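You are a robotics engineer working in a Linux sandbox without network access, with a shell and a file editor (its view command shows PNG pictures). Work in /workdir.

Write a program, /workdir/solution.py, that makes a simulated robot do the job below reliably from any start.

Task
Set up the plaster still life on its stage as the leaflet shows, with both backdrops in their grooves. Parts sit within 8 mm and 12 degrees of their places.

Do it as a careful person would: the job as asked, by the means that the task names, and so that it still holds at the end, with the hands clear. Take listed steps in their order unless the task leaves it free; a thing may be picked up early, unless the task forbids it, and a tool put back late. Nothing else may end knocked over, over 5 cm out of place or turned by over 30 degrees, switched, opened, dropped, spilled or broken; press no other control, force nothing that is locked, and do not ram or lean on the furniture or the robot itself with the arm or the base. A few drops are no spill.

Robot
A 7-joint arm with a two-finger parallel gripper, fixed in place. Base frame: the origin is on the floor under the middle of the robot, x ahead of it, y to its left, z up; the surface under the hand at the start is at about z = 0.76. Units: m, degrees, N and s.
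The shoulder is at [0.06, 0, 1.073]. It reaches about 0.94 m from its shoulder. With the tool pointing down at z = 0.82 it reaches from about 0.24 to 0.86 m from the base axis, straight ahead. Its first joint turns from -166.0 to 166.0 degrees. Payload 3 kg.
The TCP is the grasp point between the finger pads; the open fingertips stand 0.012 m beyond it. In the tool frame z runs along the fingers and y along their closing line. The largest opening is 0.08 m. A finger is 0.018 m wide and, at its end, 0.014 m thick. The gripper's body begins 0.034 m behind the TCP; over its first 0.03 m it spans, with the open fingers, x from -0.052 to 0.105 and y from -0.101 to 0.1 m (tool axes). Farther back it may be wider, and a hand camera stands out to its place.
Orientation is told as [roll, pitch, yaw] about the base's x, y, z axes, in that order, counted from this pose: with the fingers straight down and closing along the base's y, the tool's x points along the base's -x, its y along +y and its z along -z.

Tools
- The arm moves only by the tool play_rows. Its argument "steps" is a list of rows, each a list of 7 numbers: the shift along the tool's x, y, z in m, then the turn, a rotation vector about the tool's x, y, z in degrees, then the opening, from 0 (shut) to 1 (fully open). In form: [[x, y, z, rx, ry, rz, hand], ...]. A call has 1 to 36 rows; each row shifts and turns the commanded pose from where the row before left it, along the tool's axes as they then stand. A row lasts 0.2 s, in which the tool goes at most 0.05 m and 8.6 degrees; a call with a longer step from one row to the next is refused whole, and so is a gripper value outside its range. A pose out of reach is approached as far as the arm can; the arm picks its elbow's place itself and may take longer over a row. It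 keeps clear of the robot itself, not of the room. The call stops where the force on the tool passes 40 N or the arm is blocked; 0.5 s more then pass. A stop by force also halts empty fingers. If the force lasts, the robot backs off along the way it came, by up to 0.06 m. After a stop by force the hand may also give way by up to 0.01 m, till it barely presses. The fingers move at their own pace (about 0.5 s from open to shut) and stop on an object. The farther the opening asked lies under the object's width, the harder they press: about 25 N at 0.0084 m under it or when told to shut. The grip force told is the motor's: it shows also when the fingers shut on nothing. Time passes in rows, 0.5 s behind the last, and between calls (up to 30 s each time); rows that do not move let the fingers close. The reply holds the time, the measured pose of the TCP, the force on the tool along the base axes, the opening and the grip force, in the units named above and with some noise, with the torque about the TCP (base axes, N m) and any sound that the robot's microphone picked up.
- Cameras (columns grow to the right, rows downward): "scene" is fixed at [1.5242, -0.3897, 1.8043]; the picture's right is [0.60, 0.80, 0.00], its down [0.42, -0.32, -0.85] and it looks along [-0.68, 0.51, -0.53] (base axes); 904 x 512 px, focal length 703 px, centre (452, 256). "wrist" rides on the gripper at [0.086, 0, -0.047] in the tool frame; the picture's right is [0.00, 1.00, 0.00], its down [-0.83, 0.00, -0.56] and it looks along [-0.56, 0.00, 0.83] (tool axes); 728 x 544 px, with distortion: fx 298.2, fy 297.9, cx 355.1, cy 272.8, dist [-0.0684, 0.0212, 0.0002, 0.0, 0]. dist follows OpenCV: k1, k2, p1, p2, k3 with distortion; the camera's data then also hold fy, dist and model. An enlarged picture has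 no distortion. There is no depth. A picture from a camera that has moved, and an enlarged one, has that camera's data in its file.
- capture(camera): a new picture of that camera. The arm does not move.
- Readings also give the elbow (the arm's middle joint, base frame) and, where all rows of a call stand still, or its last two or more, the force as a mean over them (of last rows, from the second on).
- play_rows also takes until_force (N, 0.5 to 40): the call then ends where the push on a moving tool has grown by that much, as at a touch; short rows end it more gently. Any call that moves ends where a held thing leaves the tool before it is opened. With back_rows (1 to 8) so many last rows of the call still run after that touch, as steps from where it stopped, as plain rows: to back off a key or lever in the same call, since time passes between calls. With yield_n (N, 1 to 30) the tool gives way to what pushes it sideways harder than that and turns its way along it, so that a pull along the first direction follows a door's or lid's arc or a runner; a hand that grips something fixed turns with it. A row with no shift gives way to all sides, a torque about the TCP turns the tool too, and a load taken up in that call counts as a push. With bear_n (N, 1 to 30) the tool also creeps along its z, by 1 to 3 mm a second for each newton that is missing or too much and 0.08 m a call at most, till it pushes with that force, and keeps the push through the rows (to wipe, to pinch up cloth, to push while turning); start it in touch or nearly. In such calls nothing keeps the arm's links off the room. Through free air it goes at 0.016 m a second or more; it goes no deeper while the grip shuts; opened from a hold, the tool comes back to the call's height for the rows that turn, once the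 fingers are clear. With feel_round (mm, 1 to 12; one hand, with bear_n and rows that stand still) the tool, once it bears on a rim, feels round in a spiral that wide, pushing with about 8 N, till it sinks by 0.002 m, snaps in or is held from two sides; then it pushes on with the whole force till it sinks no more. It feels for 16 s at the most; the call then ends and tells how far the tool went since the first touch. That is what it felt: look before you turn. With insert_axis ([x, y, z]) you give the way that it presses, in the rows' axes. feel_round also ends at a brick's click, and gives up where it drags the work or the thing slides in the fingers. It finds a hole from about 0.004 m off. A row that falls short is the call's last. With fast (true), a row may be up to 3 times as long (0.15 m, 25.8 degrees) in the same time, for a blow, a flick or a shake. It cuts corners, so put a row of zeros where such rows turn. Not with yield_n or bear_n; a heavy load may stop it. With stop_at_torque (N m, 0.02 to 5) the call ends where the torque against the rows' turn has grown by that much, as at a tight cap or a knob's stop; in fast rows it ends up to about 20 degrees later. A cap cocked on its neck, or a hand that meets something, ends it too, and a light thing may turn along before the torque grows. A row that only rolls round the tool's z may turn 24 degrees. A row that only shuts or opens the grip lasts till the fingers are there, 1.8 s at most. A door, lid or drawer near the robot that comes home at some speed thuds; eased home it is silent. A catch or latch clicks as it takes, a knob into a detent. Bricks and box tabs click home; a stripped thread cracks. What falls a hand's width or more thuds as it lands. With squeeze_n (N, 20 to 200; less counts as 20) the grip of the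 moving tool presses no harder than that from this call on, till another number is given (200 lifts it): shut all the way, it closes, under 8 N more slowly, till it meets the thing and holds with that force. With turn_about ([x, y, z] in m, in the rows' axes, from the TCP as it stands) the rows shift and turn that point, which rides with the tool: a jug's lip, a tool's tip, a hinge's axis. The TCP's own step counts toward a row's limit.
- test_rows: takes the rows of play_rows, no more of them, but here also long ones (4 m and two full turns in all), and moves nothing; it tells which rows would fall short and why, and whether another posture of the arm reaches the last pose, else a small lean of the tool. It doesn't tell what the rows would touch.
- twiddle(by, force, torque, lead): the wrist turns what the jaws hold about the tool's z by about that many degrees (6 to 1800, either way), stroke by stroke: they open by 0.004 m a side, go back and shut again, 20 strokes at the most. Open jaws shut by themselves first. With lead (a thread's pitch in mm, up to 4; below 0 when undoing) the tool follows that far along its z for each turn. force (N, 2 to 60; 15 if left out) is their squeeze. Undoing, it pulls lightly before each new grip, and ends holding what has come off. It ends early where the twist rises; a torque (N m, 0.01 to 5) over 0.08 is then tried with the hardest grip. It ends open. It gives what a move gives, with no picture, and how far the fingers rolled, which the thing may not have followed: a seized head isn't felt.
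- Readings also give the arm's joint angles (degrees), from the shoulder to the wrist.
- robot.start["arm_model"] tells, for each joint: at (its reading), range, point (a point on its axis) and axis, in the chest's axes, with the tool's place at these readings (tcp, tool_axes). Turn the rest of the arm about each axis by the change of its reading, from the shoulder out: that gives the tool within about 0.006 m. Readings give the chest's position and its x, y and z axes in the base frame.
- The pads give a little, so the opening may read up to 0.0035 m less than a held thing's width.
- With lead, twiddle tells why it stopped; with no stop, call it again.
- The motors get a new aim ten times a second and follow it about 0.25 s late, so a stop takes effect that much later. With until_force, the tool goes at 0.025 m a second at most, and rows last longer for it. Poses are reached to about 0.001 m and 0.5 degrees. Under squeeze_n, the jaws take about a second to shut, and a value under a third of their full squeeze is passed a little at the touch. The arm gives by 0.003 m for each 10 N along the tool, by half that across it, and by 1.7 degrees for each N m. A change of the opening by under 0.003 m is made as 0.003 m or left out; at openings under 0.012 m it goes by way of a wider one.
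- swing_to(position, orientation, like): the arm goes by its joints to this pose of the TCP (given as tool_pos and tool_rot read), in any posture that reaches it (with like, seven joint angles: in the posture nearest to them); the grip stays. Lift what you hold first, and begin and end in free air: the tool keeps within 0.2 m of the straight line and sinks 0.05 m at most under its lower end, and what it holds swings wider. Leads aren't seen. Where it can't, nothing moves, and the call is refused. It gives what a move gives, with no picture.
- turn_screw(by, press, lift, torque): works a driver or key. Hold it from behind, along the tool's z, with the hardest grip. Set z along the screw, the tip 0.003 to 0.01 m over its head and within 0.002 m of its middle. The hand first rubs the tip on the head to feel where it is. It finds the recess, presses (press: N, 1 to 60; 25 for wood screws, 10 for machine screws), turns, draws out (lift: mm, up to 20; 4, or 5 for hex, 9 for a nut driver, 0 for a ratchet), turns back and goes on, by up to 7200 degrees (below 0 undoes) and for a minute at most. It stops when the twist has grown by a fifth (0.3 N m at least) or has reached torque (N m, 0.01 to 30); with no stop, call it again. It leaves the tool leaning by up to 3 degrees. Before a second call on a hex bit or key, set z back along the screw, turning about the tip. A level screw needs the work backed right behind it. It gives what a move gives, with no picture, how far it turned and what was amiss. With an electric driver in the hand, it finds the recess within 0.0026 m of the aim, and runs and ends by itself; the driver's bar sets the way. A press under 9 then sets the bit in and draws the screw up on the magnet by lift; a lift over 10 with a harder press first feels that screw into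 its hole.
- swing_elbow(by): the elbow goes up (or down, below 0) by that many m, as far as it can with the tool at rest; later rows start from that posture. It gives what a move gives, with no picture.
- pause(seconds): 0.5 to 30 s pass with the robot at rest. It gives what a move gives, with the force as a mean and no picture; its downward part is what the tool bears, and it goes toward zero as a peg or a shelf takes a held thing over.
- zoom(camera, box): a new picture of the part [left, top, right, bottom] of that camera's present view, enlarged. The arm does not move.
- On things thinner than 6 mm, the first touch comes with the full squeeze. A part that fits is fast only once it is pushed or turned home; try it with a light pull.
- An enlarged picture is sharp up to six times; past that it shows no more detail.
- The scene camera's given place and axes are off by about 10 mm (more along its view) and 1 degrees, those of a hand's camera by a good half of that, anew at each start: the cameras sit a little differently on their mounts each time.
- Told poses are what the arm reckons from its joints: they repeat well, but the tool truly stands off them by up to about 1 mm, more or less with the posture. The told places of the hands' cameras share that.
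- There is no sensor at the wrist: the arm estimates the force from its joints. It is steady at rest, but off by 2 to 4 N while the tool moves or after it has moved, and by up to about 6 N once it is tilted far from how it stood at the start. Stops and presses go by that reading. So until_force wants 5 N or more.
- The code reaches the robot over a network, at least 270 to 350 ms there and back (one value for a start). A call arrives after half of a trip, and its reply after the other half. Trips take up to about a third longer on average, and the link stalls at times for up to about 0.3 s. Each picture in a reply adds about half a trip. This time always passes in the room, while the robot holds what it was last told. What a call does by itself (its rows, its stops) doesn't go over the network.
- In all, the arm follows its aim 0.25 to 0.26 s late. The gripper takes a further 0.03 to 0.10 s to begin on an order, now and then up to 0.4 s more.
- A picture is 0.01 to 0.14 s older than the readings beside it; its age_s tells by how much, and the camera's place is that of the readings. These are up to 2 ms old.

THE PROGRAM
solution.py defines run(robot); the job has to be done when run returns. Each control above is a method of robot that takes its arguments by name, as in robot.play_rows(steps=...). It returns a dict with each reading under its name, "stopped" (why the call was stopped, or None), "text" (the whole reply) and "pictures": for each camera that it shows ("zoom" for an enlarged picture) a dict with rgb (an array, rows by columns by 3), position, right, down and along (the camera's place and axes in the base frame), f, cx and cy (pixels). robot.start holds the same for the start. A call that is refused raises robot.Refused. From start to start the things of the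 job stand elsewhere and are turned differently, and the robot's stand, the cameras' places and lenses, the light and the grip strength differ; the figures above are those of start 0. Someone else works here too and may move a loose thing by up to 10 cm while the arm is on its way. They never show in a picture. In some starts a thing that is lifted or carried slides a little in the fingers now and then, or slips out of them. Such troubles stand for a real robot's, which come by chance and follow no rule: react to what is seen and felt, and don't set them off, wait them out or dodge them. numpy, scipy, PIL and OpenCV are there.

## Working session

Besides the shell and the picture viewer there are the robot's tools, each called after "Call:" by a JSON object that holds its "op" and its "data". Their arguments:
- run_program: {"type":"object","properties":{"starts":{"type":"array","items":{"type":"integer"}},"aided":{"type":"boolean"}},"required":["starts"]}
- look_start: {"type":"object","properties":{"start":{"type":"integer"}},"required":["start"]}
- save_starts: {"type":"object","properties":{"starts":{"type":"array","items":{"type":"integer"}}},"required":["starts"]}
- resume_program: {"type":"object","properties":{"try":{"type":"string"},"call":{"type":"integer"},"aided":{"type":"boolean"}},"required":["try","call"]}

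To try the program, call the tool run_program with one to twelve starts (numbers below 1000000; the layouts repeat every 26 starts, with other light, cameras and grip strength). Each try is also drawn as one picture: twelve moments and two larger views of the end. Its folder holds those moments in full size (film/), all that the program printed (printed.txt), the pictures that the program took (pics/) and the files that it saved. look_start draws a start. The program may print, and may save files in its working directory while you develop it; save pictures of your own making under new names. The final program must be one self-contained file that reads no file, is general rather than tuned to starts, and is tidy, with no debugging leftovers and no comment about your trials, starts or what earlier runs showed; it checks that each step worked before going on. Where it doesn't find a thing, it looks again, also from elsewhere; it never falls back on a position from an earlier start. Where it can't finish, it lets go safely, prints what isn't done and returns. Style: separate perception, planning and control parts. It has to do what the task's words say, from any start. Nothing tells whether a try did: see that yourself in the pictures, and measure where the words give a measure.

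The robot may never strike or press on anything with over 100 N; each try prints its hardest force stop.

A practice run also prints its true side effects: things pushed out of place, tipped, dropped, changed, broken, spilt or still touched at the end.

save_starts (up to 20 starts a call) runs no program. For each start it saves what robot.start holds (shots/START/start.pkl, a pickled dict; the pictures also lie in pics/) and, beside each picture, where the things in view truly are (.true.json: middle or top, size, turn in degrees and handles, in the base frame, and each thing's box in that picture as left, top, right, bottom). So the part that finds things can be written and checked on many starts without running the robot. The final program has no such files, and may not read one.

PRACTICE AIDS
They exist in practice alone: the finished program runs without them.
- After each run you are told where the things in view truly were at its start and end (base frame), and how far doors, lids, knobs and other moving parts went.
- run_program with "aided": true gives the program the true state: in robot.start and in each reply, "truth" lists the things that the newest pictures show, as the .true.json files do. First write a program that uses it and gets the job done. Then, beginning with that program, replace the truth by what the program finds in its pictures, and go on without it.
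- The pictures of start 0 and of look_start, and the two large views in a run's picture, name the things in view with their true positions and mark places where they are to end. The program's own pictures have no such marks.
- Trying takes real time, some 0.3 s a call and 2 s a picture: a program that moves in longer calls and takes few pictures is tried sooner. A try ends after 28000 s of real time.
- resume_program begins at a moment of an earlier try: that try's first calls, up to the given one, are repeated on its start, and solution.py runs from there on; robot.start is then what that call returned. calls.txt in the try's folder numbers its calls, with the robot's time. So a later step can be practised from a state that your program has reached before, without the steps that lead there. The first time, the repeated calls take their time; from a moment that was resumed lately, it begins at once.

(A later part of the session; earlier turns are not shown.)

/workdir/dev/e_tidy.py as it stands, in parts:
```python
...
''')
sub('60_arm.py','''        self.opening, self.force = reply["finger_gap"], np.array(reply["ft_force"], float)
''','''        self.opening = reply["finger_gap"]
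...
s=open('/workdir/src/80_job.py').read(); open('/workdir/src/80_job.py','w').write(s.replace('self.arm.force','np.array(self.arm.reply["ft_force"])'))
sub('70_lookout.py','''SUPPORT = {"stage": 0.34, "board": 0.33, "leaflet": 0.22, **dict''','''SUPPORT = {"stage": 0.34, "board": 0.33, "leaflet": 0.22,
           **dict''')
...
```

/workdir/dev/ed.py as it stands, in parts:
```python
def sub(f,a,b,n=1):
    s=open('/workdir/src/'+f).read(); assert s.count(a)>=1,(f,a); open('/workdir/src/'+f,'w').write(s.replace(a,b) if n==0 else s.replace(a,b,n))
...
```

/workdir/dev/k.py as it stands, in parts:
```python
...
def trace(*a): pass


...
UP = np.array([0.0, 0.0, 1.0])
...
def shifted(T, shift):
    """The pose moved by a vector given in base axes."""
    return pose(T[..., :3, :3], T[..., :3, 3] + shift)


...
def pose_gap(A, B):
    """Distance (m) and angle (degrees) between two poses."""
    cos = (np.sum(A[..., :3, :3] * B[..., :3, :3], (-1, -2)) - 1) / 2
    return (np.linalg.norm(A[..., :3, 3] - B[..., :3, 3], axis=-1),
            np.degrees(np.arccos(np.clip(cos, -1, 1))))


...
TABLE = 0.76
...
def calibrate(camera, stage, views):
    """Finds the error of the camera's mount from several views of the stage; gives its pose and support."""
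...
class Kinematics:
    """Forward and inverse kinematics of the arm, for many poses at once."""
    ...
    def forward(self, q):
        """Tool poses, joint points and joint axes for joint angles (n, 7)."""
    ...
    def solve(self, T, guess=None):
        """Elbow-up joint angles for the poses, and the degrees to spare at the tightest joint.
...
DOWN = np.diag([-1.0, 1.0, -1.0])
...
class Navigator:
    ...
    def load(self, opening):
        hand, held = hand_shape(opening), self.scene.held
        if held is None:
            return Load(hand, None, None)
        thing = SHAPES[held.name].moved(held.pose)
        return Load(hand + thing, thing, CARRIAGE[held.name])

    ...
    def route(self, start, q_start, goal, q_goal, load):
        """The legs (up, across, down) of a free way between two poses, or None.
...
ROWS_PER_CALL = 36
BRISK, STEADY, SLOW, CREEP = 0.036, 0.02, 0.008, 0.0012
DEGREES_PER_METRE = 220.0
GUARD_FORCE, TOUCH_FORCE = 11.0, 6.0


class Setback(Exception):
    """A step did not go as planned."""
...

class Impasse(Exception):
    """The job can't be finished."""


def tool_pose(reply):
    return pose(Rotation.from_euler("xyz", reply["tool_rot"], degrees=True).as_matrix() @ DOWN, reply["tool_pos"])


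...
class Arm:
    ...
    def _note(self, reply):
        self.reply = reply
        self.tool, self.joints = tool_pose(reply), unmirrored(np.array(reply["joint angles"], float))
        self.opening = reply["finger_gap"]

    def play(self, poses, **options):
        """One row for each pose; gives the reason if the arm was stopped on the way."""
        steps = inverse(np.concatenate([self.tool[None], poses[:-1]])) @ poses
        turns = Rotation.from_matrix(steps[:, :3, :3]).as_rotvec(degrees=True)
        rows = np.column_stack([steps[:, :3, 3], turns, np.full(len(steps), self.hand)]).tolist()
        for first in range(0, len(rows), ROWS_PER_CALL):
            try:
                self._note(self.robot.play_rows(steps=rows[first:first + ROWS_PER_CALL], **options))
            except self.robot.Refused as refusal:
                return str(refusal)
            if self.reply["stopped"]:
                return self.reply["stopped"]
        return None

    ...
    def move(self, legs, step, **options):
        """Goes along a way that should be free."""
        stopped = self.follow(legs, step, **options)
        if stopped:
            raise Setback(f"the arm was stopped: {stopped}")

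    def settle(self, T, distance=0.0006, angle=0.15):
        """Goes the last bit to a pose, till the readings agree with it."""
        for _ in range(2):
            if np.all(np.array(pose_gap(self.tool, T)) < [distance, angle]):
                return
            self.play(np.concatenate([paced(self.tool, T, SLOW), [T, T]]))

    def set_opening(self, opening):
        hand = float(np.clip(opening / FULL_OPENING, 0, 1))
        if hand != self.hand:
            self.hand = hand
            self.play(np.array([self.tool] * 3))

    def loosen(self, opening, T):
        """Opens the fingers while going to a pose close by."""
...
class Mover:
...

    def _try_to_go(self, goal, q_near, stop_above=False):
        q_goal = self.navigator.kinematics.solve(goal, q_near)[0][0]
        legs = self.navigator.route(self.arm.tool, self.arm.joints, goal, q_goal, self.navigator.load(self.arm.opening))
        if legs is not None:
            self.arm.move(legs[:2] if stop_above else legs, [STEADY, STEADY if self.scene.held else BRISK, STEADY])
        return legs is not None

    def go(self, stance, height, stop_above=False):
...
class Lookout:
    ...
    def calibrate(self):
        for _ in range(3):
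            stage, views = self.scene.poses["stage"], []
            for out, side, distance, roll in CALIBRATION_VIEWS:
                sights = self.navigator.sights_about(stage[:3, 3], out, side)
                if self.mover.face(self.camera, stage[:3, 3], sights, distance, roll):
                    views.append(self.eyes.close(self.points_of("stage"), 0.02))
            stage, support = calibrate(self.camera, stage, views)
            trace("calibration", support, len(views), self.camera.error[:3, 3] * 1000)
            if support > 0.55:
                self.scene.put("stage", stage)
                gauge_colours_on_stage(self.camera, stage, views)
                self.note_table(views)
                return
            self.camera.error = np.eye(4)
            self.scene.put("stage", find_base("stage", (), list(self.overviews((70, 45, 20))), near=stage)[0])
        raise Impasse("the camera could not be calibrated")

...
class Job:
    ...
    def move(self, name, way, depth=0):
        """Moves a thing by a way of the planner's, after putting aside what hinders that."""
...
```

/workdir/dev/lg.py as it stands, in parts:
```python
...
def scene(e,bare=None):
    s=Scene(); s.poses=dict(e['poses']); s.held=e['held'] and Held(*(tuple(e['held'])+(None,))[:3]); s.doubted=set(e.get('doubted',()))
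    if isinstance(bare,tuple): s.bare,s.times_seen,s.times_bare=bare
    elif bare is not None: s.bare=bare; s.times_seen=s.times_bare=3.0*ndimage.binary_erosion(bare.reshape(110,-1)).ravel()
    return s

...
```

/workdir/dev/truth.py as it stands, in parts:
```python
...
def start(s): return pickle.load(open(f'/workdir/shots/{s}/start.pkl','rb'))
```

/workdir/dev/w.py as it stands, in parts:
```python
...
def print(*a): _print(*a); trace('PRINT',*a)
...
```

```bash
cd /workdir; cp -r src src_054; cd dev; python - <<'E'
from ed import *
f='60_arm.py'
sub(f,'''GUARD_FORCE, TOUCH_FORCE = 11.0, 6.0
''','''GUARD_FORCE, TOUCH_FORCE = 11.0, 6.0
SWING_LEVEL = TABLE + 0.35
''')
sub(f,'''class Impasse(Exception):''','''class ShortFall(Setback):
    """The arm, in its present posture, can't follow a way to its end."""


class Impasse(Exception):''')
sub(f,'''    def play(self, poses, **options):
        """One row for each pose; gives the reason if the arm was stopped on the way."""''','''    def is_near(self, T):
        return np.all(np.array(pose_gap(self.tool, T)) < [0.015, 6.0])

    def play(self, poses, **options):
        """One row for each pose, as far as the arm can follow; gives the reason if it was stopped on the way."""''')
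sub(f,'''        for first in range(0, len(rows), ROWS_PER_CALL):
            try:''','''        for first in range(0, len(rows), ROWS_PER_CALL):
            if first and not self.is_near(poses[first - 1]):
                break
            try:''')
sub(f,'''            raise Setback(f"the arm was stopped: {stopped}")
''','''            raise Setback(f"the arm was stopped: {stopped}")
        if not self.is_near(np.reshape(legs[-1], (-1, 4, 4))[-1]):
            trace("SHORT", self.reply["text"].replace("\\n", " | ").partition("out of reach")[2], self.joints)
            raise ShortFall("the arm fell short")

    def swing(self, T, q):
        """Goes by the joints to a pose in free air, in the posture nearest to these joint angles."""
        orientation = Rotation.from_matrix(T[:3, :3] @ DOWN.T).as_euler("xyz", degrees=True)
        try:
            self._note(self.robot.swing_to(position=T[:3, 3].tolist(), orientation=orientation.tolist(),
                                           like=q.tolist()))
        except self.robot.Refused as refusal:
            raise Setback(f"the arm could not change its posture: {refusal}") from refusal
        trace("swung", q, self.joints)
''')
sub(f,'''    def _try_to_go(self, goal, q_near, stop_above=False):
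        q_goal = self.navigator.kinematics.solve(goal, q_near)[0][0]
        legs = self.navigator.route(self.arm.tool, self.arm.joints, goal, q_goal, self.navigator.load(self.arm.opening))
        if legs is not None:
            self.arm.move(legs[:2] if stop_above else legs, [STEADY, STEADY if self.scene.held else BRISK, STEADY])
        return legs is not None
''','''    def _take_route(self, goal, q_near, stop_above):
        q_goal = self.navigator.kinematics.solve(goal, q_near)[0][0]
        legs = self.navigator.route(self.arm.tool, self.arm.joints, goal, q_goal, self.navigator.load(self.arm.opening))
        if legs is not None:
            self.arm.move(legs[:2] if stop_above else legs, [STEADY, STEADY if self.scene.held else BRISK, STEADY])
        return legs is not None

    def _unwind(self):
        """Brings the arm, well above the things, into the elbow-up posture that routes are planned for."""
        high = shifted(self.arm.tool, max(0.0, SWING_LEVEL - self.arm.tool[2, 3]) * UP)
        self.arm.move([high], STEADY)
        self.arm.swing(high, self.navigator.kinematics.solve(high)[0][0])

    def _try_to_go(self, goal, q_near, stop_above=False):
        try:
            return self._take_route(goal, q_near, stop_above)
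        except ShortFall:
            if self.scene.held:
                raise
        self._unwind()
        return self._take_route(goal, q_near, stop_above)
''')
f='70_lookout.py'
sub(f,'''            stage, support = calibrate(self.camera, stage, views)
''','''            stage, support = calibrate(self.camera, stage, views) if len(views) > 2 else (stage, 0.0)
''')
E
cat > w11.py <<'E'
CAP=110
E
cat wrap.py w11.py > w.py; sh x.sh w.py; cat k.py; python -c "import ast;ast.parse(open('/workdir/solution.py').read())"
```

```text
import numpy as np, cv2, time, pickle, json
from collections import namedtuple
from contextlib import suppress
from copy import deepcopy
from functools import lru_cache
from itertools import islice, product
from scipy import ndimage
from scipy.sparse import csr_matrix
from scipy.spatial import ConvexHull
from scipy.spatial.transform import Rotation, Slerp
def trace(*a): pass


# ======================================================================================
# Geometry
# ======================================================================================

UP = np.array([0.0, 0.0, 1.0])
EX, EY = np.eye(3)[:2]


def unit(v):
    v = np.asarray(v, float)
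    return v / np.maximum(np.linalg.norm(v, axis=-1, keepdims=True), 1e-12)


def turn(axis, degrees):
    """Rotation matrix (or a stack of them) about an axis."""
    angle = np.radians(np.asarray(degrees, float))[..., None]
    return Rotation.from_rotvec(unit(axis) * angle).as_matrix()


def rotation_vector(R):
    """The axis times the angle (radians) of a rotation matrix, or of each of a stack; for turns short of a half."""
    axis = (R - np.swapaxes(R, -1, -2))[..., [2, 0, 1], [1, 2, 0]] / 2
    cos = (np.trace(R, axis1=-2, axis2=-1)[..., None] - 1) / 2
    return unit(axis) * np.arctan2(np.linalg.norm(axis, axis=-1, keepdims=True), cos)


def pose(rotation=None, position=(0.0, 0.0, 0.0)):
    """4 x 4 pose (or a stack of them)."""
    rotation = np.eye(3) if rotation is None else np.asarray(rotation, float)
    position = np.asarray(position, float)
    T = np.zeros(np.broadcast_shapes(rotation.shape[:-2], position.shape[:-1]) + (4, 4))
    T[..., :3, :3], T[..., :3, 3], T[..., 3, 3] = rotation, position, 1.0
    return T


def flat_pose(x, y, z, yaw=0.0):
    return pose(turn(UP, yaw), (x, y, z))


def inverse(T):
    Rt = np.swapaxes(T[..., :3, :3], -1, -2)
    return pose(Rt, -(Rt @ T[..., :3, 3:])[..., 0])


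def apply(T, points):
    """Points (n, 3), or one point, carried by a pose or by each of a stack of poses."""
    points = np.asarray(points, float)
    if points.ndim == 1:
        return T[..., :3, :3] @ points + T[..., :3, 3]
    return points @ np.swapaxes(T[..., :3, :3], -1, -2) + T[..., None, :3, 3]


def shifted(T, shift):
    """The pose moved by a vector given in base axes."""
    return pose(T[..., :3, :3], T[..., :3, 3] + shift)


def turned_about(T, point, rotation):
    """The pose turned about a point by a rotation given in base axes."""
    return pose(rotation, point - rotation @ point) @ T


def nudge(six):
    """Small pose from a shift and a rotation vector."""
    return pose(Rotation.from_rotvec(six[3:]).as_matrix(), six[:3])


def yaw_of(T):
    return np.degrees(np.arctan2(T[..., 1, 0], T[..., 0, 0]))


def wrapped(degrees, period=360.0):
    return (degrees + period / 2) % period - period / 2


def angle_between(a, b):
    return np.degrees(np.arccos(np.clip(np.sum(unit(a) * unit(b), -1), -1, 1)))


def pose_gap(A, B):
    """Distance (m) and angle (degrees) between two poses."""
    cos = (np.sum(A[..., :3, :3] * B[..., :3, :3], (-1, -2)) - 1) / 2
    return (np.linalg.norm(A[..., :3, 3] - B[..., :3, 3], axis=-1),
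            np.degrees(np.arccos(np.clip(cos, -1, 1))))


def between(A, B, step, step_degrees):
    """Poses on the straight way from A (left out) to B, no farther apart than the steps."""
    distance, angle = pose_gap(A, B)
    n = max(1, int(np.ceil(max(distance / step, angle / step_degrees))))
    share = np.arange(1, n + 1)[:, None] / n
    spin = Rotation.from_matrix(A[:3, :3].T @ B[:3, :3]).as_rotvec()
    return pose(A[:3, :3] @ Rotation.from_rotvec(share * spin).as_matrix(),
                A[:3, 3] + share * (B[:3, 3] - A[:3, 3]))


def axes_from_z(z, x_hint):
    """Rotation with this z axis and its x axis as near to the hint as can be."""
    z = unit(z)
    y = unit(np.cross(z, x_hint))
    return np.stack([np.cross(y, z), y, np.broadcast_to(z, y.shape)], -1)


def ring(radius, z, n):
    a = np.arange(n) * 2 * np.pi / n
    return np.stack([radius * np.cos(a), radius * np.sin(a), np.full(n, z)], -1)


def grid(*ranges):
    """All combinations of the given values, one to a row."""
    return np.stack(np.meshgrid(*ranges, indexing="ij"), -1).reshape(-1, len(ranges)).astype(float)


# ======================================================================================
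# The shapes of the hand and of the things (m)
# ======================================================================================

CORNERS = grid([-1, 1], [-1, 1], [-1, 1])


class Blocks:
    """A set of boxes, each given by its pose and its half sizes."""

    def __init__(self, poses=(), halves=()):
        self.poses, self.halves = np.reshape(poses, (-1, 4, 4)), np.reshape(halves, (-1, 3))

    def __add__(self, other):
        return Blocks(np.concatenate([self.poses, other.poses]), np.concatenate([self.halves, other.halves]))

    def __getitem__(self, which):
        return Blocks(self.poses[which], self.halves[which])

    def moved(self, T):
        return Blocks(T @ self.poses, self.halves)

    def corners(self):
        return apply(self.poses, CORNERS * self.halves[:, None]).reshape(-1, 3)

    def distance(self, points):
        """From each point to the nearest box; negative inside one."""
        columns = np.reshape(points, (-1, 3)).T.astype(np.float32)
        nearest = np.ones(columns.shape[1], np.float32)
        for T, half in zip(inverse(self.poses).astype(np.float32), self.halves.astype(np.float32)):
            out = np.abs(T[:3, :3] @ columns + T[:3, 3:]) - half[:, None]
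            nearest = np.minimum(nearest, np.sqrt((np.maximum(out, 0) ** 2).sum(0)) + np.minimum(out.max(0), 0))
        return nearest.reshape(np.shape(points)[:-1])

    def crossed(self, eye, points):
        """Whether the line of sight to each point passes through a box."""
        columns = (np.reshape(points, (-1, 3)) - eye).T.astype(np.float32)
        hit = np.zeros(columns.shape[1], bool)
        for T, half in zip(inverse(self.poses), self.halves):
            start, way = apply(T, eye), T[:3, :3].astype(np.float32) @ columns + 1e-12
            a, b = ((limit - start).astype(np.float32)[:, None] / way for limit in (-half, half))
            enter, leave = np.minimum(a, b).max(0), np.maximum(a, b).min(0)
            hit |= (enter < leave) & (enter < 0.995) & (leave > 0)
        return hit.reshape(np.shape(points)[:-1])


def span(x, y, z):
    """The box between these limits, given in mm."""
    limits = np.sort(np.array([x, y, z], float), 1) / 1000
    return Blocks(pose(None, limits.mean(1)), np.diff(limits)[:, 0] / 2)


def slanted(axis, degrees, middle, half):
    """A turned box, given in mm."""
    return Blocks(pose(turn(axis, degrees), np.array(middle) / 1000), np.array(half) / 1000)


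FULL_OPENING = 0.08
FINGERTIP = 0.012
CAMERA_PLACE = np.array([0.086, 0.0, -0.047])
FINGER_BLOCKS = 6
BLOCKS_IN_VIEW = 7


def hand_blocks(opening):
    """The hand in the tool frame: fingers first, then its body, its camera and the wrist."""
    blocks = Blocks()
    for side in (1, -1):
        pad = opening * 500
        blocks += span((-9, 9), (side * pad, side * (pad + 14.5)), (-7, 12))
        blocks += slanted(EX, side * 31, (0, side * (pad + 15), -15), (10, 5.5, 13))
        blocks += span((-10.5, 10.5), (side * (pad + 10), side * (pad + 26.5)), (-34, -24))
    return (blocks + span((-19, 19), (-101, 101), (-62, -34)) + span((-23, 23), (-101, 106), (-112, -62))
            + span((-53, -19), (-17, 17), (-80, -43)) + slanted(EY, -34, (92, 0, -62), (14, 14, 18))
            + slanted(EY, -21, (55, 0, -83), (36, 6, 6)) + span((-42, 42), (-90, 46), (-160, -104)))


def rectangle(half_x, half_y, z=0.0):
    return np.array([[half_x, half_y, z], [-half_x, half_y, z], [-half_x, -half_y, z], [half_x, -half_y, z]])


TABLE = 0.76

# The frames of the stage and of the cast board lie in the middle of their tops.
STAGE = span((-120, 120), (-85, 85), (-18, 0))
BOARD = span((-160, 160), (-95, 95), (-16, 0))
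STAGE_TOP = TABLE + 0.018
BOARD_TOP = TABLE + 0.016
BASES = {"stage": STAGE, "board": BOARD}
GROOVE_DEPTH = 0.012
GROOVE_HALF_WIDTH = 0.0023
GROOVE_END_PLAY = 0.0007
LINE_HALF_WIDTH = 0.0007
BOARD_POCKET = np.array([0.12, -0.047, 0.0])
MARKS = {"cube": flat_pose(-0.0481, 0.0229, 0, 30), "tube": flat_pose(0.0621, 0.0289, 0),
         "prism": flat_pose(0.012, -0.0442, 0)}

# The leaflet's frame lies in the middle of its foot; the sheet leans back along y.
LEAFLET_LEAN = 28.0
LEAFLET_SHEET = slanted(EX, -LEAFLET_LEAN, turn(EX, -LEAFLET_LEAN) @ [0, 1, 148.5], (210, 1, 148.5))
LEAFLET = slanted(EX, -LEAFLET_LEAN, turn(EX, -LEAFLET_LEAN) @ [0, 20, 148.5], (210, 20, 148.5))

# A backdrop's frame lies in its middle, with x along its width and z along its height.
Backdrop = namedtuple("Backdrop", "half material on_stage on_board")
BACKDROPS = {
    "wide backdrop": Backdrop(np.array([0.1, 0.002, 0.07]), "grey",
                              flat_pose(0.0081, 0.0749, 0.058), flat_pose(-0.045, 0.076, 0.058)),
    "narrow backdrop": Backdrop(np.array([0.065, 0.002, 0.07]), "navy",
                                flat_pose(-0.108, 0.0009, 0.058, 90), flat_pose(0.078, 0.038, 0.058)),
}

# A plaster part's frame lies half way up its axis, z.
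BALL_RADIUS = 0.022
BORE_RADIUS = 0.013
VERTICES = {
    "cube": CORNERS * 0.024,
    "tube": np.vstack([ring(0.021, 0.034, 32), ring(0.021, -0.034, 32)]),
    "cone": np.vstack([ring(0.022, -0.04, 32), [[0, 0, 0.04]]]),
    "ball": np.vstack([ring(BALL_RADIUS * np.cos(a), BALL_RADIUS * np.sin(a), 16)
                       for a in np.radians(np.arange(-90, 91, 22.5))]),
    "prism": np.vstack([ring(0.024, 0.026, 6), ring(0.024, -0.026, 6)]),
}
PARTS = tuple(VERTICES)
HALF_HEIGHT = {**{name: v[:, 2].max() for name, v in VERTICES.items()},
               **{name: backdrop.half[2] for name, backdrop in BACKDROPS.items()}}

# Where each thing belongs in the stage's frame, in the order of the leaflet's steps.
PLACES = {
    **{name: backdrop.on_stage for name, backdrop in BACKDROPS.items()},
    "cube": shifted(MARKS["cube"], 0.024 * UP),
    "tube": shifted(MARKS["tube"], 0.034 * UP),
    "cone": shifted(MARKS["cube"], 0.088 * UP),
    "ball": shifted(MARKS["tube"], (0.068 + np.sqrt(BALL_RADIUS ** 2 - BORE_RADIUS ** 2)) * UP),
    "prism": shifted(MARKS["prism"], 0.026 * UP),
}
RESTS_ON = {"cone": "cube", "ball": "tube"}


# ======================================================================================
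# Perception: pictures, and fitting the edges of a known shape to them
# ======================================================================================

def ramp(x, zero, one):
    return np.clip((x - zero) / (one - zero), 0, 1)


def told_pose(picture):
    axes = np.stack([picture["right"], picture["down"], picture["along"]], 1)
    return pose(Rotation.from_matrix(axes).as_matrix(), picture["position"])


class Camera:
    """What is learnt about the hand camera.

    Its told poses are the tool's pose times the mount, plus a shift in base axes; truly it sits off
    the mount by the error. Neutral is the warmth of white, level the brightness of the stage."""

    def __init__(self, picture, tool):
        told = told_pose(picture)
        self.mount = pose(tool[:3, :3].T @ told[:3, :3], CAMERA_PLACE)
        self.shift = told[:3, 3] - apply(tool, CAMERA_PLACE)
        self.error = np.eye(4)
        self.neutral, self.level = 0.1, 70.0
        self.f, self.centre = picture["f"], np.array([picture["cx"], picture["cy"]])
        self.size = np.array(picture["rgb"].shape[1::-1])

    def learn_mount(self, views):
        """Tells the mount from the shift, given views with the tool turned in different ways."""
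        A = np.vstack([np.hstack([v.tool[:3, :3], np.eye(3)]) for v in views] + [0.3 * np.eye(3, 6)])
        b = np.concatenate([v.told[:3, 3] - v.tool[:3, 3] for v in views] + [0.3 * CAMERA_PLACE])
        place, self.shift = np.split(np.linalg.lstsq(A, b, rcond=None)[0], 2)
        spin = Rotation.from_matrix([v.tool[:3, :3].T @ v.told[:3, :3] for v in views]).mean()
        self.mount = pose(spin.as_matrix(), place)


class View:
    """One picture of the hand camera, freed of distortion, with the hand masked out."""

    def __init__(self, picture, camera, tool, opening):
        self.camera, self.tool = camera, tool
        self.f, self.centre = picture["f"], np.array([picture["cx"], picture["cy"]])
        self.told = told_pose(picture)
        rgb = picture["rgb"]
        if np.any(picture.get("dist", 0)):
            ideal = np.array([[self.f, 0, self.centre[0]], [0, self.f, self.centre[1]], [0, 0, 1]])
            real = ideal.copy()
            real[1, 1] = picture.get("fy", self.f)
            rgb = cv2.undistort(rgb, real, np.asarray(picture["dist"], float), None, ideal)
        self.rgb = rgb
        self.clear = self._outside_hand(opening)
        self._layers = {}

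    @property
    def pose(self):
        return shifted(self.told, -self.camera.shift) @ self.camera.error

    @property
    def eye(self):
        return self.pose[:3, 3]

    def project(self, points):
        T = self.pose
        local = (points - T[:3, 3]) @ T[:3, :3]
        return self.centre + self.f * local[..., :2] / np.maximum(local[..., 2:], 1e-3)

    def _outside_hand(self, opening):
        mask = np.ones(self.rgb.shape[:2], np.uint8)
        blocks = hand_blocks(opening)
        for k in range(BLOCKS_IN_VIEW):
            corners = apply(self.tool @ blocks.poses[k], CORNERS * (blocks.halves[k] + 0.002))
            pixels = np.clip(self.project(corners), -20000, 20000).astype(np.int32)
            cv2.fillConvexPoly(mask, cv2.convexHull(pixels), 0)
        return mask

    def colour_terms(self):
        """Smoothed picture, its warmth (log of red over blue) and its brightness."""
        smooth = cv2.GaussianBlur(self.rgb.astype(np.float32), (0, 0), 0.7)
        return smooth, np.log((smooth[..., 0] + 6) / (smooth[..., 2] + 6)), smooth.mean(2)

    def layer(self, material):
        """Red, green, blue and how much each pixel looks like the material."""
        key = (material, self.camera.neutral)
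        if key not in self._layers:
            smooth, warmth, light = self.colour_terms()
            likeness = MATERIALS[material](warmth - self.camera.neutral, light / self.camera.level)
            if len(self._layers) > 3:
                self._layers.pop(next(iter(self._layers)))
            self._layers[key] = np.dstack([smooth, likeness]).astype(np.float32)
        return self._layers[key]

    def patches(self, material):
        """Numbers, from 1 up, the patches that have the material's colour and no edge across them; the rest is 0."""
        layer = self.layer(material)
        light = cv2.GaussianBlur(np.log(layer[..., :3].mean(2) + 10), (0, 0), 1.0)
        plain = (cv2.morphologyEx(light, cv2.MORPH_GRADIENT, np.ones((3, 3))) < 0.06) & (layer[..., 3] > 0.5)
        return cv2.connectedComponents(plain * self.clear, connectivity=4)[1].astype(np.float32)
< truncated lines 363-2507 >
...de sure of")

    def set_down(self, target):
        """Lowers the held part till it stands on something, and lets go."""
        name = self.scene.held.name
        tool = self.carry_to(target)
        above = shifted(tool, 0.03 * UP)
        if name == "cone" and self.scene.is_over("stage", target()):
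            self.check_cone()
        self.mover.slide(above, 0.004)
        self.arm.settle(above)
        touched = self.arm.lower(tool[2, 3], 0.009)
        trace("set down", (self.arm.tool - tool)[:3, 3] * 1000, np.array(self.arm.reply["ft_force"]), touched)
        self.check_hold()
        if not touched:
            self.scene.doubted.update({RESTS_ON.get(name)} & set(self.scene.poses))
            raise Setback(f"there was nothing to set the {name} on")
        self.release(target())

    def insert(self, slot):
        """Sets the held backdrop into a groove, and lets go.

        One corner goes in first and is slid to the groove's end; then the other one is swung down.
        If it hangs low, or the corner has missed, it is squared up in the fingers before the next try."""
        name = self.scene.held.name
        hover = CARRIAGE[name].hover
        for misses, (aside, run_up) in enumerate(GROOVE_TRIES):
            seated = shifted(self.carry_to(slot), aside * slot()[:3, 1])
            along, tipped = self.planner.lead_in(slot(), seated, self.arm.joints, run_up)
            short = shifted(tipped, -run_up * along)
            top = self.touch_beside(slot(), short, hover)
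            if top is not None and (misses or top > GROOVE_DEPTH + MOST_SLIDE):
                self.regrip(slot(), seated, top)
                top = self.touch_beside(slot(), short, hover)
            if top is not None and self.dip(shifted(short, top * UP), slot()[:3, 1]):
                over = OVERRUN * along + (top - BITE) * UP
                self.arm.move([shifted(tipped, over), shifted(seated, over)], 0.003)
                floor = shifted(seated, OVERRUN / 2 * along + (top - GROOVE_DEPTH) * UP)
                self.arm.follow([floor, shifted(floor, -0.003 * UP)], CREEP, until_force=TOUCH_FORCE)
                trace("down", (inverse(slot()) @ self.arm.tool - inverse(slot()) @ floor)[:3, 3] * 1000, np.array(self.arm.reply["ft_force"]))
                self.check_hold()
                return self.release(slot())
            self.arm.move([shifted(self.arm.tool, (seated[2, 3] + hover - self.arm.tool[2, 3]) * UP)], SLOW)
        raise Setback(f"the {name} did not go into its groove")

    def touch_beside(self, slot, tool, height):
        """Touches down next to a groove, from this height; gives how far above the pose the tool then is, or None."""
        base = self.scene.poses["stage" if self.scene.is_over("stage", slot) else "board"]
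        inward = slot[:3, 1] * np.sign((base - slot)[:3, 3] @ slot[:3, 1])
        self.mover.slide(shifted(tool, BESIDE_GROOVE * inward + height * UP), 0.004)
        touched = self.arm.lower(tool[2, 3] + GROOVE_DEPTH, 0.015)
        self.check_hold()
        trace("beside", (self.arm.tool - tool)[2, 3] * 1000, touched)
        return (self.arm.tool - tool)[2, 3] if touched else None

    def regrip(self, slot, seated, top):
        """Squares up a backdrop that may have slid: lets it stand between the loosened fingers, and grips it anew."""
        top = self.touch_beside(slot, seated, top + 0.02)
        if top is not None:
            self.arm.loosen(LOOSE_OPENING, shifted(self.arm.tool, (GROOVE_DEPTH - top) * UP))
            self.arm.set_opening(0.0)
            trace("regrip", (self.arm.tool - seated)[2, 3] * 1000, self.arm.opening, np.array(self.arm.reply["ft_force"]))
            self.check_hold()

    def dip(self, mouth, across):
        """Given the tool's pose with a corner at a groove's mouth: tells whether that could be lowered into it."""
        above, inside = shifted(mouth, 0.003 * UP), shifted(mouth, -BITE * UP)
        self.arm.move([shifted(self.arm.tool, 0.003 * UP), above], 0.004)
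        self.arm.settle(above, 0.0004)
        for sweep in (*SWEEPS, None):
            self.arm.follow([inside], CREEP, until_force=TOUCH_FORCE)
            trace("dip", (self.arm.tool - mouth)[:3, 3] @ across * 1000, (self.arm.tool - mouth)[2, 3] * 1000, np.array(self.arm.reply["ft_force"]))
            self.check_hold()
            if self.arm.tool[2, 3] < inside[2, 3] + 0.002:
                return True
            if sweep:
                press, width = sweep
                self.arm.follow([shifted(mouth, side * width * across - press * UP) for side in (0, 1, -1, 0)], CREEP)
        return False

    def put(self, T):
        """Puts the held thing at this pose."""
        (self.insert if self.scene.held.name in BACKDROPS else self.set_down)(self.anchored(T))

    def shove(self, push):
        """Lowers the fingertips beside a thing, pushes it, and draws back and up."""
        self.mover.slide(push.tool)
        self.arm.follow([push.end], 0.003, until_force=GUARD_FORCE)
        back = shifted(self.arm.tool, 0.006 * unit((push.tool - push.end)[:3, 3]))
        self.arm.move([back, shifted(back, HOVER * UP)], SLOW)

    def drag(self, pull):
        """Sets a fingertip's corner into a groove, draws the stage along by it, and rises."""
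        way = (pull.end - pull.tool)[:3, 3]
        self.mover.slide(shifted(pull.tool, 0.02 * UP))
        if self.arm.lower(pull.tool[2, 3] - PULL_HOVER, 0.006):
            trace("hooked", (self.arm.tool - pull.tool)[2, 3] * 1000 + 5, np.array(self.arm.reply["ft_force"]))
            pressed = shifted(self.arm.tool, -PULL_PRESS * UP)
            self.arm.follow([pressed, shifted(pressed, way)], 0.003, until_force=PULL_FORCE)
            trace("drawn", self.arm.reply["stopped"], np.array(self.arm.reply["ft_force"]))
        self.arm.move([shifted(self.arm.tool, HOVER * UP)], SLOW)

    def let_go(self):
        """After a setback: puts aside what the hand still holds, opens it and draws it up."""
        if self.holds():
            try:
                self.put_back()
            except Setback as setback:
                print(f"Setback: {setback}.")
        if self.scene.held:
            name, held, _ = self.scene.held
            if self.holds():
                self.arm.lower(TABLE + 0.06, 0.05)
            T = self.arm.tool @ held
            self.release(pose(turn(UP, yaw_of(T)), np.append(T[:2, 3], BOARD_TOP + HALF_HEIGHT[name])))
            self.scene.doubted.add(name)
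        else:
            if self.arm.hand == 0 and self.arm.opening > 0.002:
                self.arm.set_opening(self.arm.opening + 2 * FINGER_ROOM)
            if self.arm.tool[2, 3] < VIEWING_FLOOR + 0.03:
                self.mover.rise(HOVER)

    def put_back(self):
        name, held, grasp = self.scene.held
        self.mover.rise(0.03)
        grasp, around = grasp._replace(tool=inverse(held)), self.planner.surroundings()
        stance = self.planner.stance(name, self.planner.rests(name), grasp, RELEASE_ROOM, around)
        if stance is None and name in LYING:
            stance = self.planner.stance(name, self.planner.lying_rests(name), grasp, RELEASE_ROOM, around)
        if stance is None:
            raise Setback(f"there is no place to put the {name} aside")
        self.put(stance.place)


# ======================================================================================
# The job
# ======================================================================================

PLACE_DISTANCE, PLACE_ANGLE = 0.006, 9.0
STAGE_ALLOWANCE = 0.045
MOST_STEPS, MOST_SETBACKS, MOST_REPEATS = 40, 14, 4


class Job:
    """Sets up the still life, step by step as the leaflet shows."""

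    def __init__(self, robot):
        kinematics = Kinematics(robot.start)
        self.scene, self.arm = Scene(), Arm(robot)
        self.planner = Planner(kinematics, self.scene)
        self.mover = Mover(self.arm, Navigator(kinematics, self.scene))
        self.lookout = Lookout(Eyes(robot, self.arm), self.mover)
        self.hands = Hands(self.mover, self.planner, self.lookout)
        self.stage_judged_at, self.stage_drawn_by = None, np.zeros(3)

    def in_place(self, name):
        """Whether a thing was in its place when it was last seen."""
        if name not in self.scene.poses or "stage" not in self.scene.poses:
            return False
        distance, angle = misplacement(name, self.scene.poses[name], self.scene.goal(name))
        if name in BACKDROPS:
            return distance < 0.004 and angle < 1.0
        return distance < PLACE_DISTANCE and angle < PLACE_ANGLE

    def to_do(self):
        return [name for name in PLACES if not self.in_place(name) or name in self.scene.doubted]

    def run(self):
        """Works till all is seen to be in place, or till it has no more tries."""
        self.lookout.survey()
        setbacks, trouble_at = [], None
        for _ in range(MOST_STEPS):
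            try:
                if trouble_at is not None:
                    self.lookout.look_back(trouble_at)
                    trouble_at = None
                if self.to_do():
                    self.step(self.to_do()[0])
                if not self.to_do():
                    self.lookout.inspect()
                if not self.to_do():
                    return
            except Setback as setback:
                print(f"Setback: {setback}.")
                setbacks.append(str(setback))
                trouble_at = self.arm.tool[:3, 3]
                self.hands.let_go()
                if len(setbacks) > MOST_SETBACKS or setbacks.count(setbacks[-1]) > MOST_REPEATS:
                    return

    def step(self, name):
        """One move toward a thing's being in its place."""
        trace("STEP", name)
        for other in PLACES:
            may_be_covered = other in PARTS and any(self.scene.slot_of(plate) is None for plate in BACKDROPS)
            if not self.scene.knows(other) and not may_be_covered:
                self.lookout.examine(other)
        self.bring_stage_near()
        if self.in_place(name):
            return
        stranded = self.planner.stranded_by(name, self.to_do())
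        if stranded:
            return self.move(stranded, Planner.way_aside)
        if name != "cube" or not self.cube_is_pushable():
            self.move(name, Planner.way_to_stage)
        if name == "cube" and self.cube_is_pushable():
            self.push_cube()

    def move(self, name, way, depth=0):
        """Moves a thing by a way of the planner's, after putting aside what hinders that."""
        for _ in range(3):
            self.arm.set_opening(FULL_OPENING)
            self.lookout.examine(name)
            plan = way(self.planner, name, self.arm.joints)
            if plan is not None:
                return self.carry_out(name, plan)
            hindrance = self.planner.hindrance(name, way) if depth < 2 else None
            trace("hindrance", name, hindrance)
            if hindrance is None:
                break
            self.move(hindrance, Planner.way_aside, depth + 1)
            if hindrance == RESTS_ON.get(name):
                way = Planner.way_aside
        raise Setback(f"there is no way to move the {name}")

    def carry_out(self, name, plan):
        """Takes a thing to the plan's target, and checks where it ends."""
        trace("plan", name, self.scene.is_over("stage", plan.target), plan.cost, plan.grasp.tool[:3, 3] * 1000,
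              tilt_of(plan.grasp.tool), type(plan).__name__, tilt_of((plan if isinstance(plan, Pry) else plan.pick).tool), angle_between(plan.target[:3, 2], UP))
        target = self.hands.anchored(plan.target)
        (self.hands.pry if isinstance(plan, Pry) else self.hands.take)(name, plan)
        self.hands.put(target())
        self.arm.set_opening(FULL_OPENING)
        self.lookout.examine(name)
        trace("placed", name, misplacement(name, self.scene.poses[name], target()))

    def bring_stage_near(self):
        """Draws the stage toward the robot while the steps to come would be out of easy reach."""
        first = self.scene.poses["stage"]
        if self.stage_judged_at is not None and pose_gap(first, self.stage_judged_at)[0] < 0.008:
            return
        for _ in range(8):
            before = self.scene.poses["stage"]
            wish = self.planner.stage_wish(self.to_do(), STAGE_ALLOWANCE - np.linalg.norm(self.stage_drawn_by))
            trace("wish", wish)
            pull = None if wish is None else self.planner.stage_pull(pose(first[:3, :3], before[:3, 3] + wish))
            if pull is None:
                break
            trace("stage pull", pull.cost, (pull.end - pull.tool)[:3, 3] * 1000, tilt_of(pull.tool), pull.joints[3])
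            self.arm.set_opening(pull.opening)
            self.mover.go(pull, HOVER)
            if self.hands.check_base(before):
                self.hands.drag(pull)
                self.lookout.search_base("stage")
                self.stage_drawn_by += (self.scene.poses["stage"] - before)[:3, 3]
        self.stage_judged_at = self.scene.poses["stage"]

    def cube_is_pushable(self):
        """Whether the cube stands on the stage, in line before its square."""
        goal, cube = self.scene.goal("cube"), self.scene.poses["cube"]
        side, short, height = apply(inverse(goal), cube[:3, 3])
        return (-0.11 < short < -0.002 and abs(side) < 0.005 - 0.3 * short and abs(height) < 0.006
                and misplacement("cube", cube, goal)[1] < 25
                and self.planner.room_at("cube", np.array([cube, goal])).min() > 0)

    def push_cube(self):
        """Slides the cube into the corner between the backdrops, where the hand has no room to hold it."""
        self.arm.set_opening(FULL_OPENING)
        for _ in range(4):
            goal, cube = self.scene.goal("cube"), self.scene.poses["cube"]
            if pose_gap(cube, goal)[0] > 0.03:
                goal = shifted(goal, -0.018 * goal[:3, 1])
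            push = self.planner.cube_push(cube, goal, self.arm.joints)
            if not np.isfinite(push.cost):
                raise Setback("the cube can't be pushed to its place")
            self.mover.go(push, HOVER)
            if not (self.hands.check_base(goal) and self.lookout.confirm("cube")):
                raise Setback("the cube is not where it was")
            self.hands.shove(push)
            self.scene.put("cube", goal)
            self.lookout.examine("cube")
            trace("pushed", (inverse(self.scene.goal("cube")) @ self.scene.poses["cube"])[:3, 3] * 1000)
            if not self.cube_is_pushable():
                return


def run(robot):
    job = Job(robot)
    try:
        job.run()
    except Exception as reason:
        print(f"Gave up ({type(reason).__name__}): {reason}.")
        with suppress(Setback, Impasse):
            job.hands.let_go()
    left = job.to_do()
    print(f"Not done: {', '.join(left)}." if left else "The still life is set up.")
```

Call:
{"op": "run_program", "data": {"starts": [160], "aided": true}}

```text
start 160: the program ran to its end; ended at 4 s after 3 calls; force stops 0; side effects: none; picture: runs/058_start160/film.png
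truly, at the start (base frame, m): still-life stage middle [0.404, 0.604, 0.769], turned -173.0 degrees; wide backdrop middle [-0.026, 0.698, 0.834], turned 0.0 degrees; narrow backdrop middle [0.097, 0.66, 0.834], turned 0.0 degrees; plaster cube middle [-0.022, 0.538, 0.8], turned -4.0 degrees; plaster tube middle [0.212, 0.485, 0.78], turned 41.0 degrees; plaster cone middle [0.108, 0.491, 0.805], turned -177.0 degrees; plaster ball middle [0.25, 0.614, 0.782], turned 84.0 degrees; plaster prism middle [-0.198, 0.521, 0.781], turned -71.0 degrees
truly, at the end (base frame, m): still-life stage middle [0.404, 0.604, 0.769], turned -173.0 degrees; wide backdrop middle [-0.026, 0.698, 0.834], turned 0.0 degrees; narrow backdrop middle [0.097, 0.66, 0.834], turned 0.0 degrees; plaster cube middle [-0.022, 0.538, 0.8], turned -4.0 degrees; plaster tube middle [0.212, 0.485, 0.78], turned 41.0 degrees; plaster cone middle [0.108, 0.491, 0.805], turned -177.0 degrees; plaster ball middle [0.25, 0.614, 0.782], turned 84.0 degrees; plaster prism middle [-0.198, 0.521, 0.781], turned -71.0 degrees
Gave up (Setback): the arm could not change its posture: it found no way there; nothing moved.
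Not done: wide backdrop, narrow backdrop, cube, tube, cone, ball, prism.
```

```bash
cd /workdir; cat runs/058_start160/trace.txt | cut -c1-400; cat runs/058_start160/joints.txt; cd dev; cat > t160.py <<'E'
exec(open('k.py').read())
s=pickle.load(open('/workdir/shots/160/start.pkl','rb'))
K=Kinematics(s); T=tool_pose(s); q=np.array(s['joint angles'])
print(K.low,K.high)
np.set_printoptions(precision=3,suppress=True)
print(K.forward(q)[1])
qq,sp=K.solve(T); print(qq,sp); print(K.forward(qq)[1])
qq,sp=K.solve(T,q); print(qq,sp)
E
python t160.py
```

```text
   1    3s SHORT , approached as far as the arm can: row 5 (row 5: the arm would meet the robot's body; sho [19.9,-71.7,56.4,126.6,58.5,104.8,47.8]
   2    4s PRINT Gave up (Setback): the arm could not change its posture: it found no way there; nothing mo
   2    4s PRINT Not done: wide backdrop, narrow backdrop, cube, tube, cone, ball, prism.
   2    4s real 5.84 cpu 2.92
1 [20, -72, 56, 127, 58, 105, 48] [-0.106, 0.4025, 1.1444]
2 [20, -72, 56, 127, 58, 105, 48] [-0.1061, 0.4024, 1.1443]
[-164.  -99. -164.    6. -164.  -33. -209.] [164.  99. 164. 174. 164. 179. 119.]
[[[ 0.06   0.     1.073]
  [ 0.06   0.     1.073]
  [-0.078 -0.165  1.305]
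  [-0.109 -0.095  1.336]
  [-0.149  0.295  1.319]
  [-0.149  0.295  1.319]
  [-0.148  0.383  1.212]]]
[[118.469 -21.213  -0.001 134.933  -0.053  66.192 118.585]] [0.415]
[[[ 0.06   0.     1.073]
  [ 0.06   0.     1.073]
  [ 0.115 -0.1    1.368]
  [ 0.078 -0.033  1.398]
  [-0.106  0.306  1.319]
  [-0.106  0.306  1.319]
  [-0.148  0.383  1.212]]]
[[106.969 -21.588  10.401 134.899   4.11   66.331 115.103]] [3.897]
```

View /workdir/runs/058_start160/film.png

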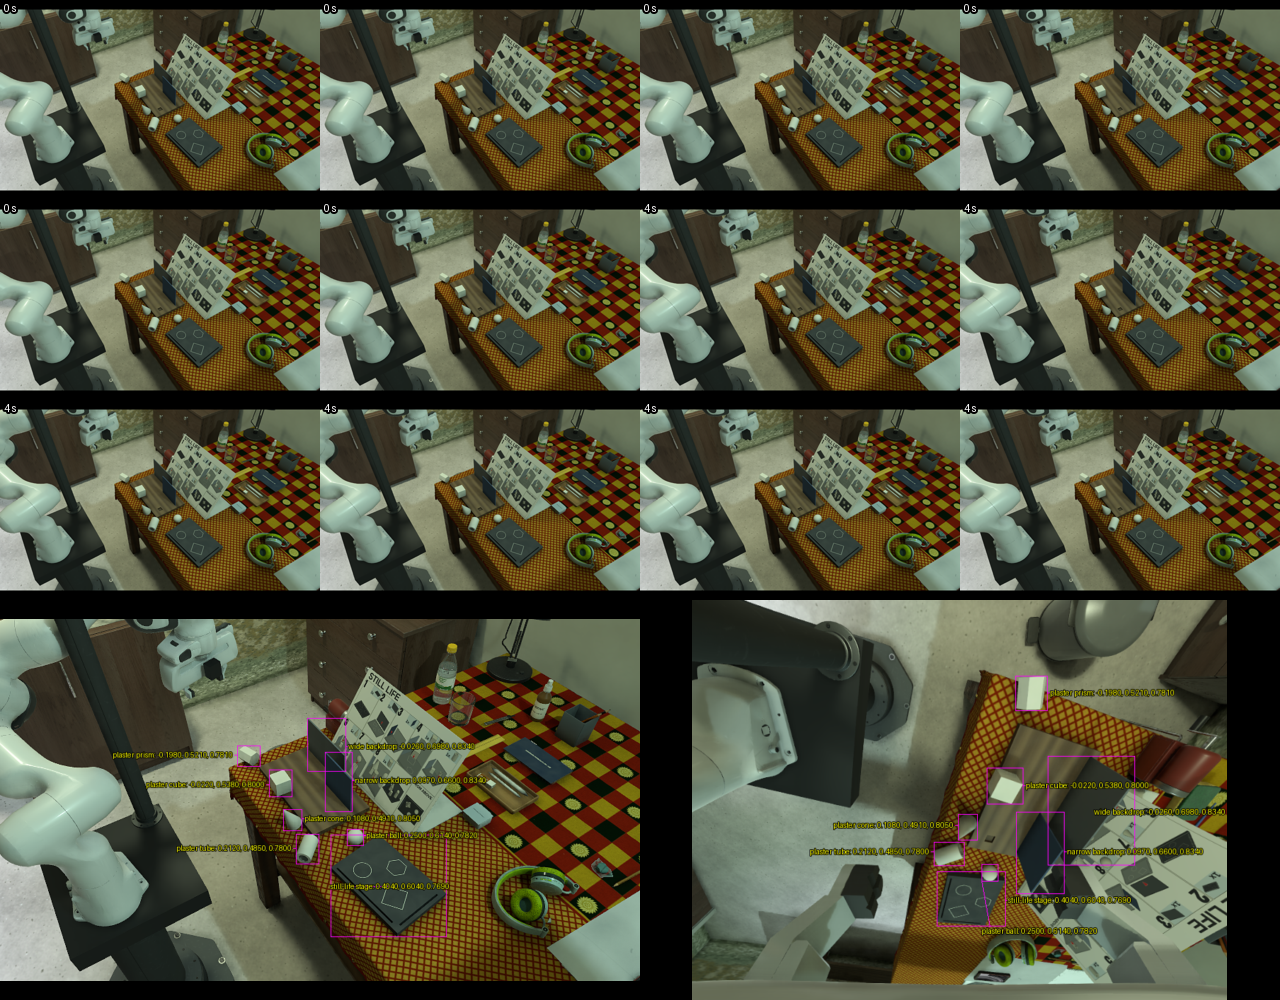

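```bash
cd /workdir; ls shots/160 shots/160/pics; python - <<'E'
from PIL import Image
import glob
ims=[Image.open(glob.glob(f'shots/{n}/pics/*scene.png')[0]).convert('RGB') for n in (160,4,2,3,22,24)]
W,H=ims[0].size
sh=Image.new('RGB',(W*2,H*3))
for i,im in enumerate(ims): sh.paste(im.resize((W,H)),((i%2)*W,(i//2)*H))
sh.save('dev/p160.png'); print(W,H)
E
grep -n -i "pole\|mast\|post" src/*.py | head; sed -n 60,85p src/45_room.py
```

```text
shots/160:
pics
start.pkl

shots/160/pics:
000_scene.json
000_scene.png
000_scene.true.json
000_wrist.json
000_wrist.png
000_wrist.true.json
904 512
src/40_kinematics.py:11:    """Joint angles for the same posture that have the third joint within a quarter turn of zero."""
src/45_room.py:173:        """Whatever else may stand on the table: posts where it has never shown bare."""
src/60_arm.py:23:    """The arm, in its present posture, can't follow a way to its end."""
src/60_arm.py:95:        """Goes by the joints to a pose in free air, in the posture nearest to these joint angles."""
src/60_arm.py:101:            raise Setback(f"the arm could not change its posture: {refusal}") from refusal
src/60_arm.py:175:        """Brings the arm, well above the things, into the elbow-up posture that routes are planned for."""

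PART_CORES = {"cube": span((-24, 24), (-24, 24), (-24, 24)), "tube": span((-16, 16), (-16, 16), (-34, 34)),
              "cone": span((-9, 9), (-9, 9), (-40, 0)), "ball": span((-14, 14), (-14, 14), (-14, 14)),
              "prism": span((-15, 15), (-18, 18), (-26, 26))}
SHAPES = {"stage": boxy_shape(STAGE), "board": boxy_shape(BOARD), "leaflet": boxy_shape(LEAFLET),
          **{name: boxy_shape(Blocks(np.eye(4), backdrop.half)) for name, backdrop in BACKDROPS.items()},
          **{name: Shape(PART_CORES[name], edge_points(VERTICES[name])) for name in PARTS}}
SCREENS = {**{name: SHAPES[name].blocks for name in ("leaflet", "cube", *BACKDROPS)},
           "tube": span((-20, 20), (-20, 20), (-34, 34)), "ball": span((-19, 19), (-19, 19), (-19, 19)),
           "cone": span((-17, 17), (-17, 17), (-40, -10)) + span((-9, 9), (-9, 9), (-10, 28)),
           "prism": span((-21, 21), (-21, 21), (-26, 26))}
TABLE_TOP = Shape(span((-3000, 3000), (-3000, 3000), (0, TABLE * 1000)))
UNSEEN = TABLE_TOP.moved(pose(None, 0.27 * UP))
ARM_RADIUS = 0.062


def arm_clearance(kinematics, q, world):
    """The gap between the world and the wrist and forearm, for joint angles (n, 7)."""
    T, joints, _ = kinematics.forward(q)
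    elbow, wrist = joints[:, 3], joints[:, 5]
    centres = [apply(T, [0, 0, -0.2]), apply(T, [0, 0, -0.24])]
    centres = np.stack(centres + [wrist + share * (elbow - wrist) for share in (0, 0.15, 0.3, 0.5)], 1)
    return world.blocks.distance(centres).min(1) - ARM_RADIUS


Held = namedtuple("Held", "name pose grasp")
```

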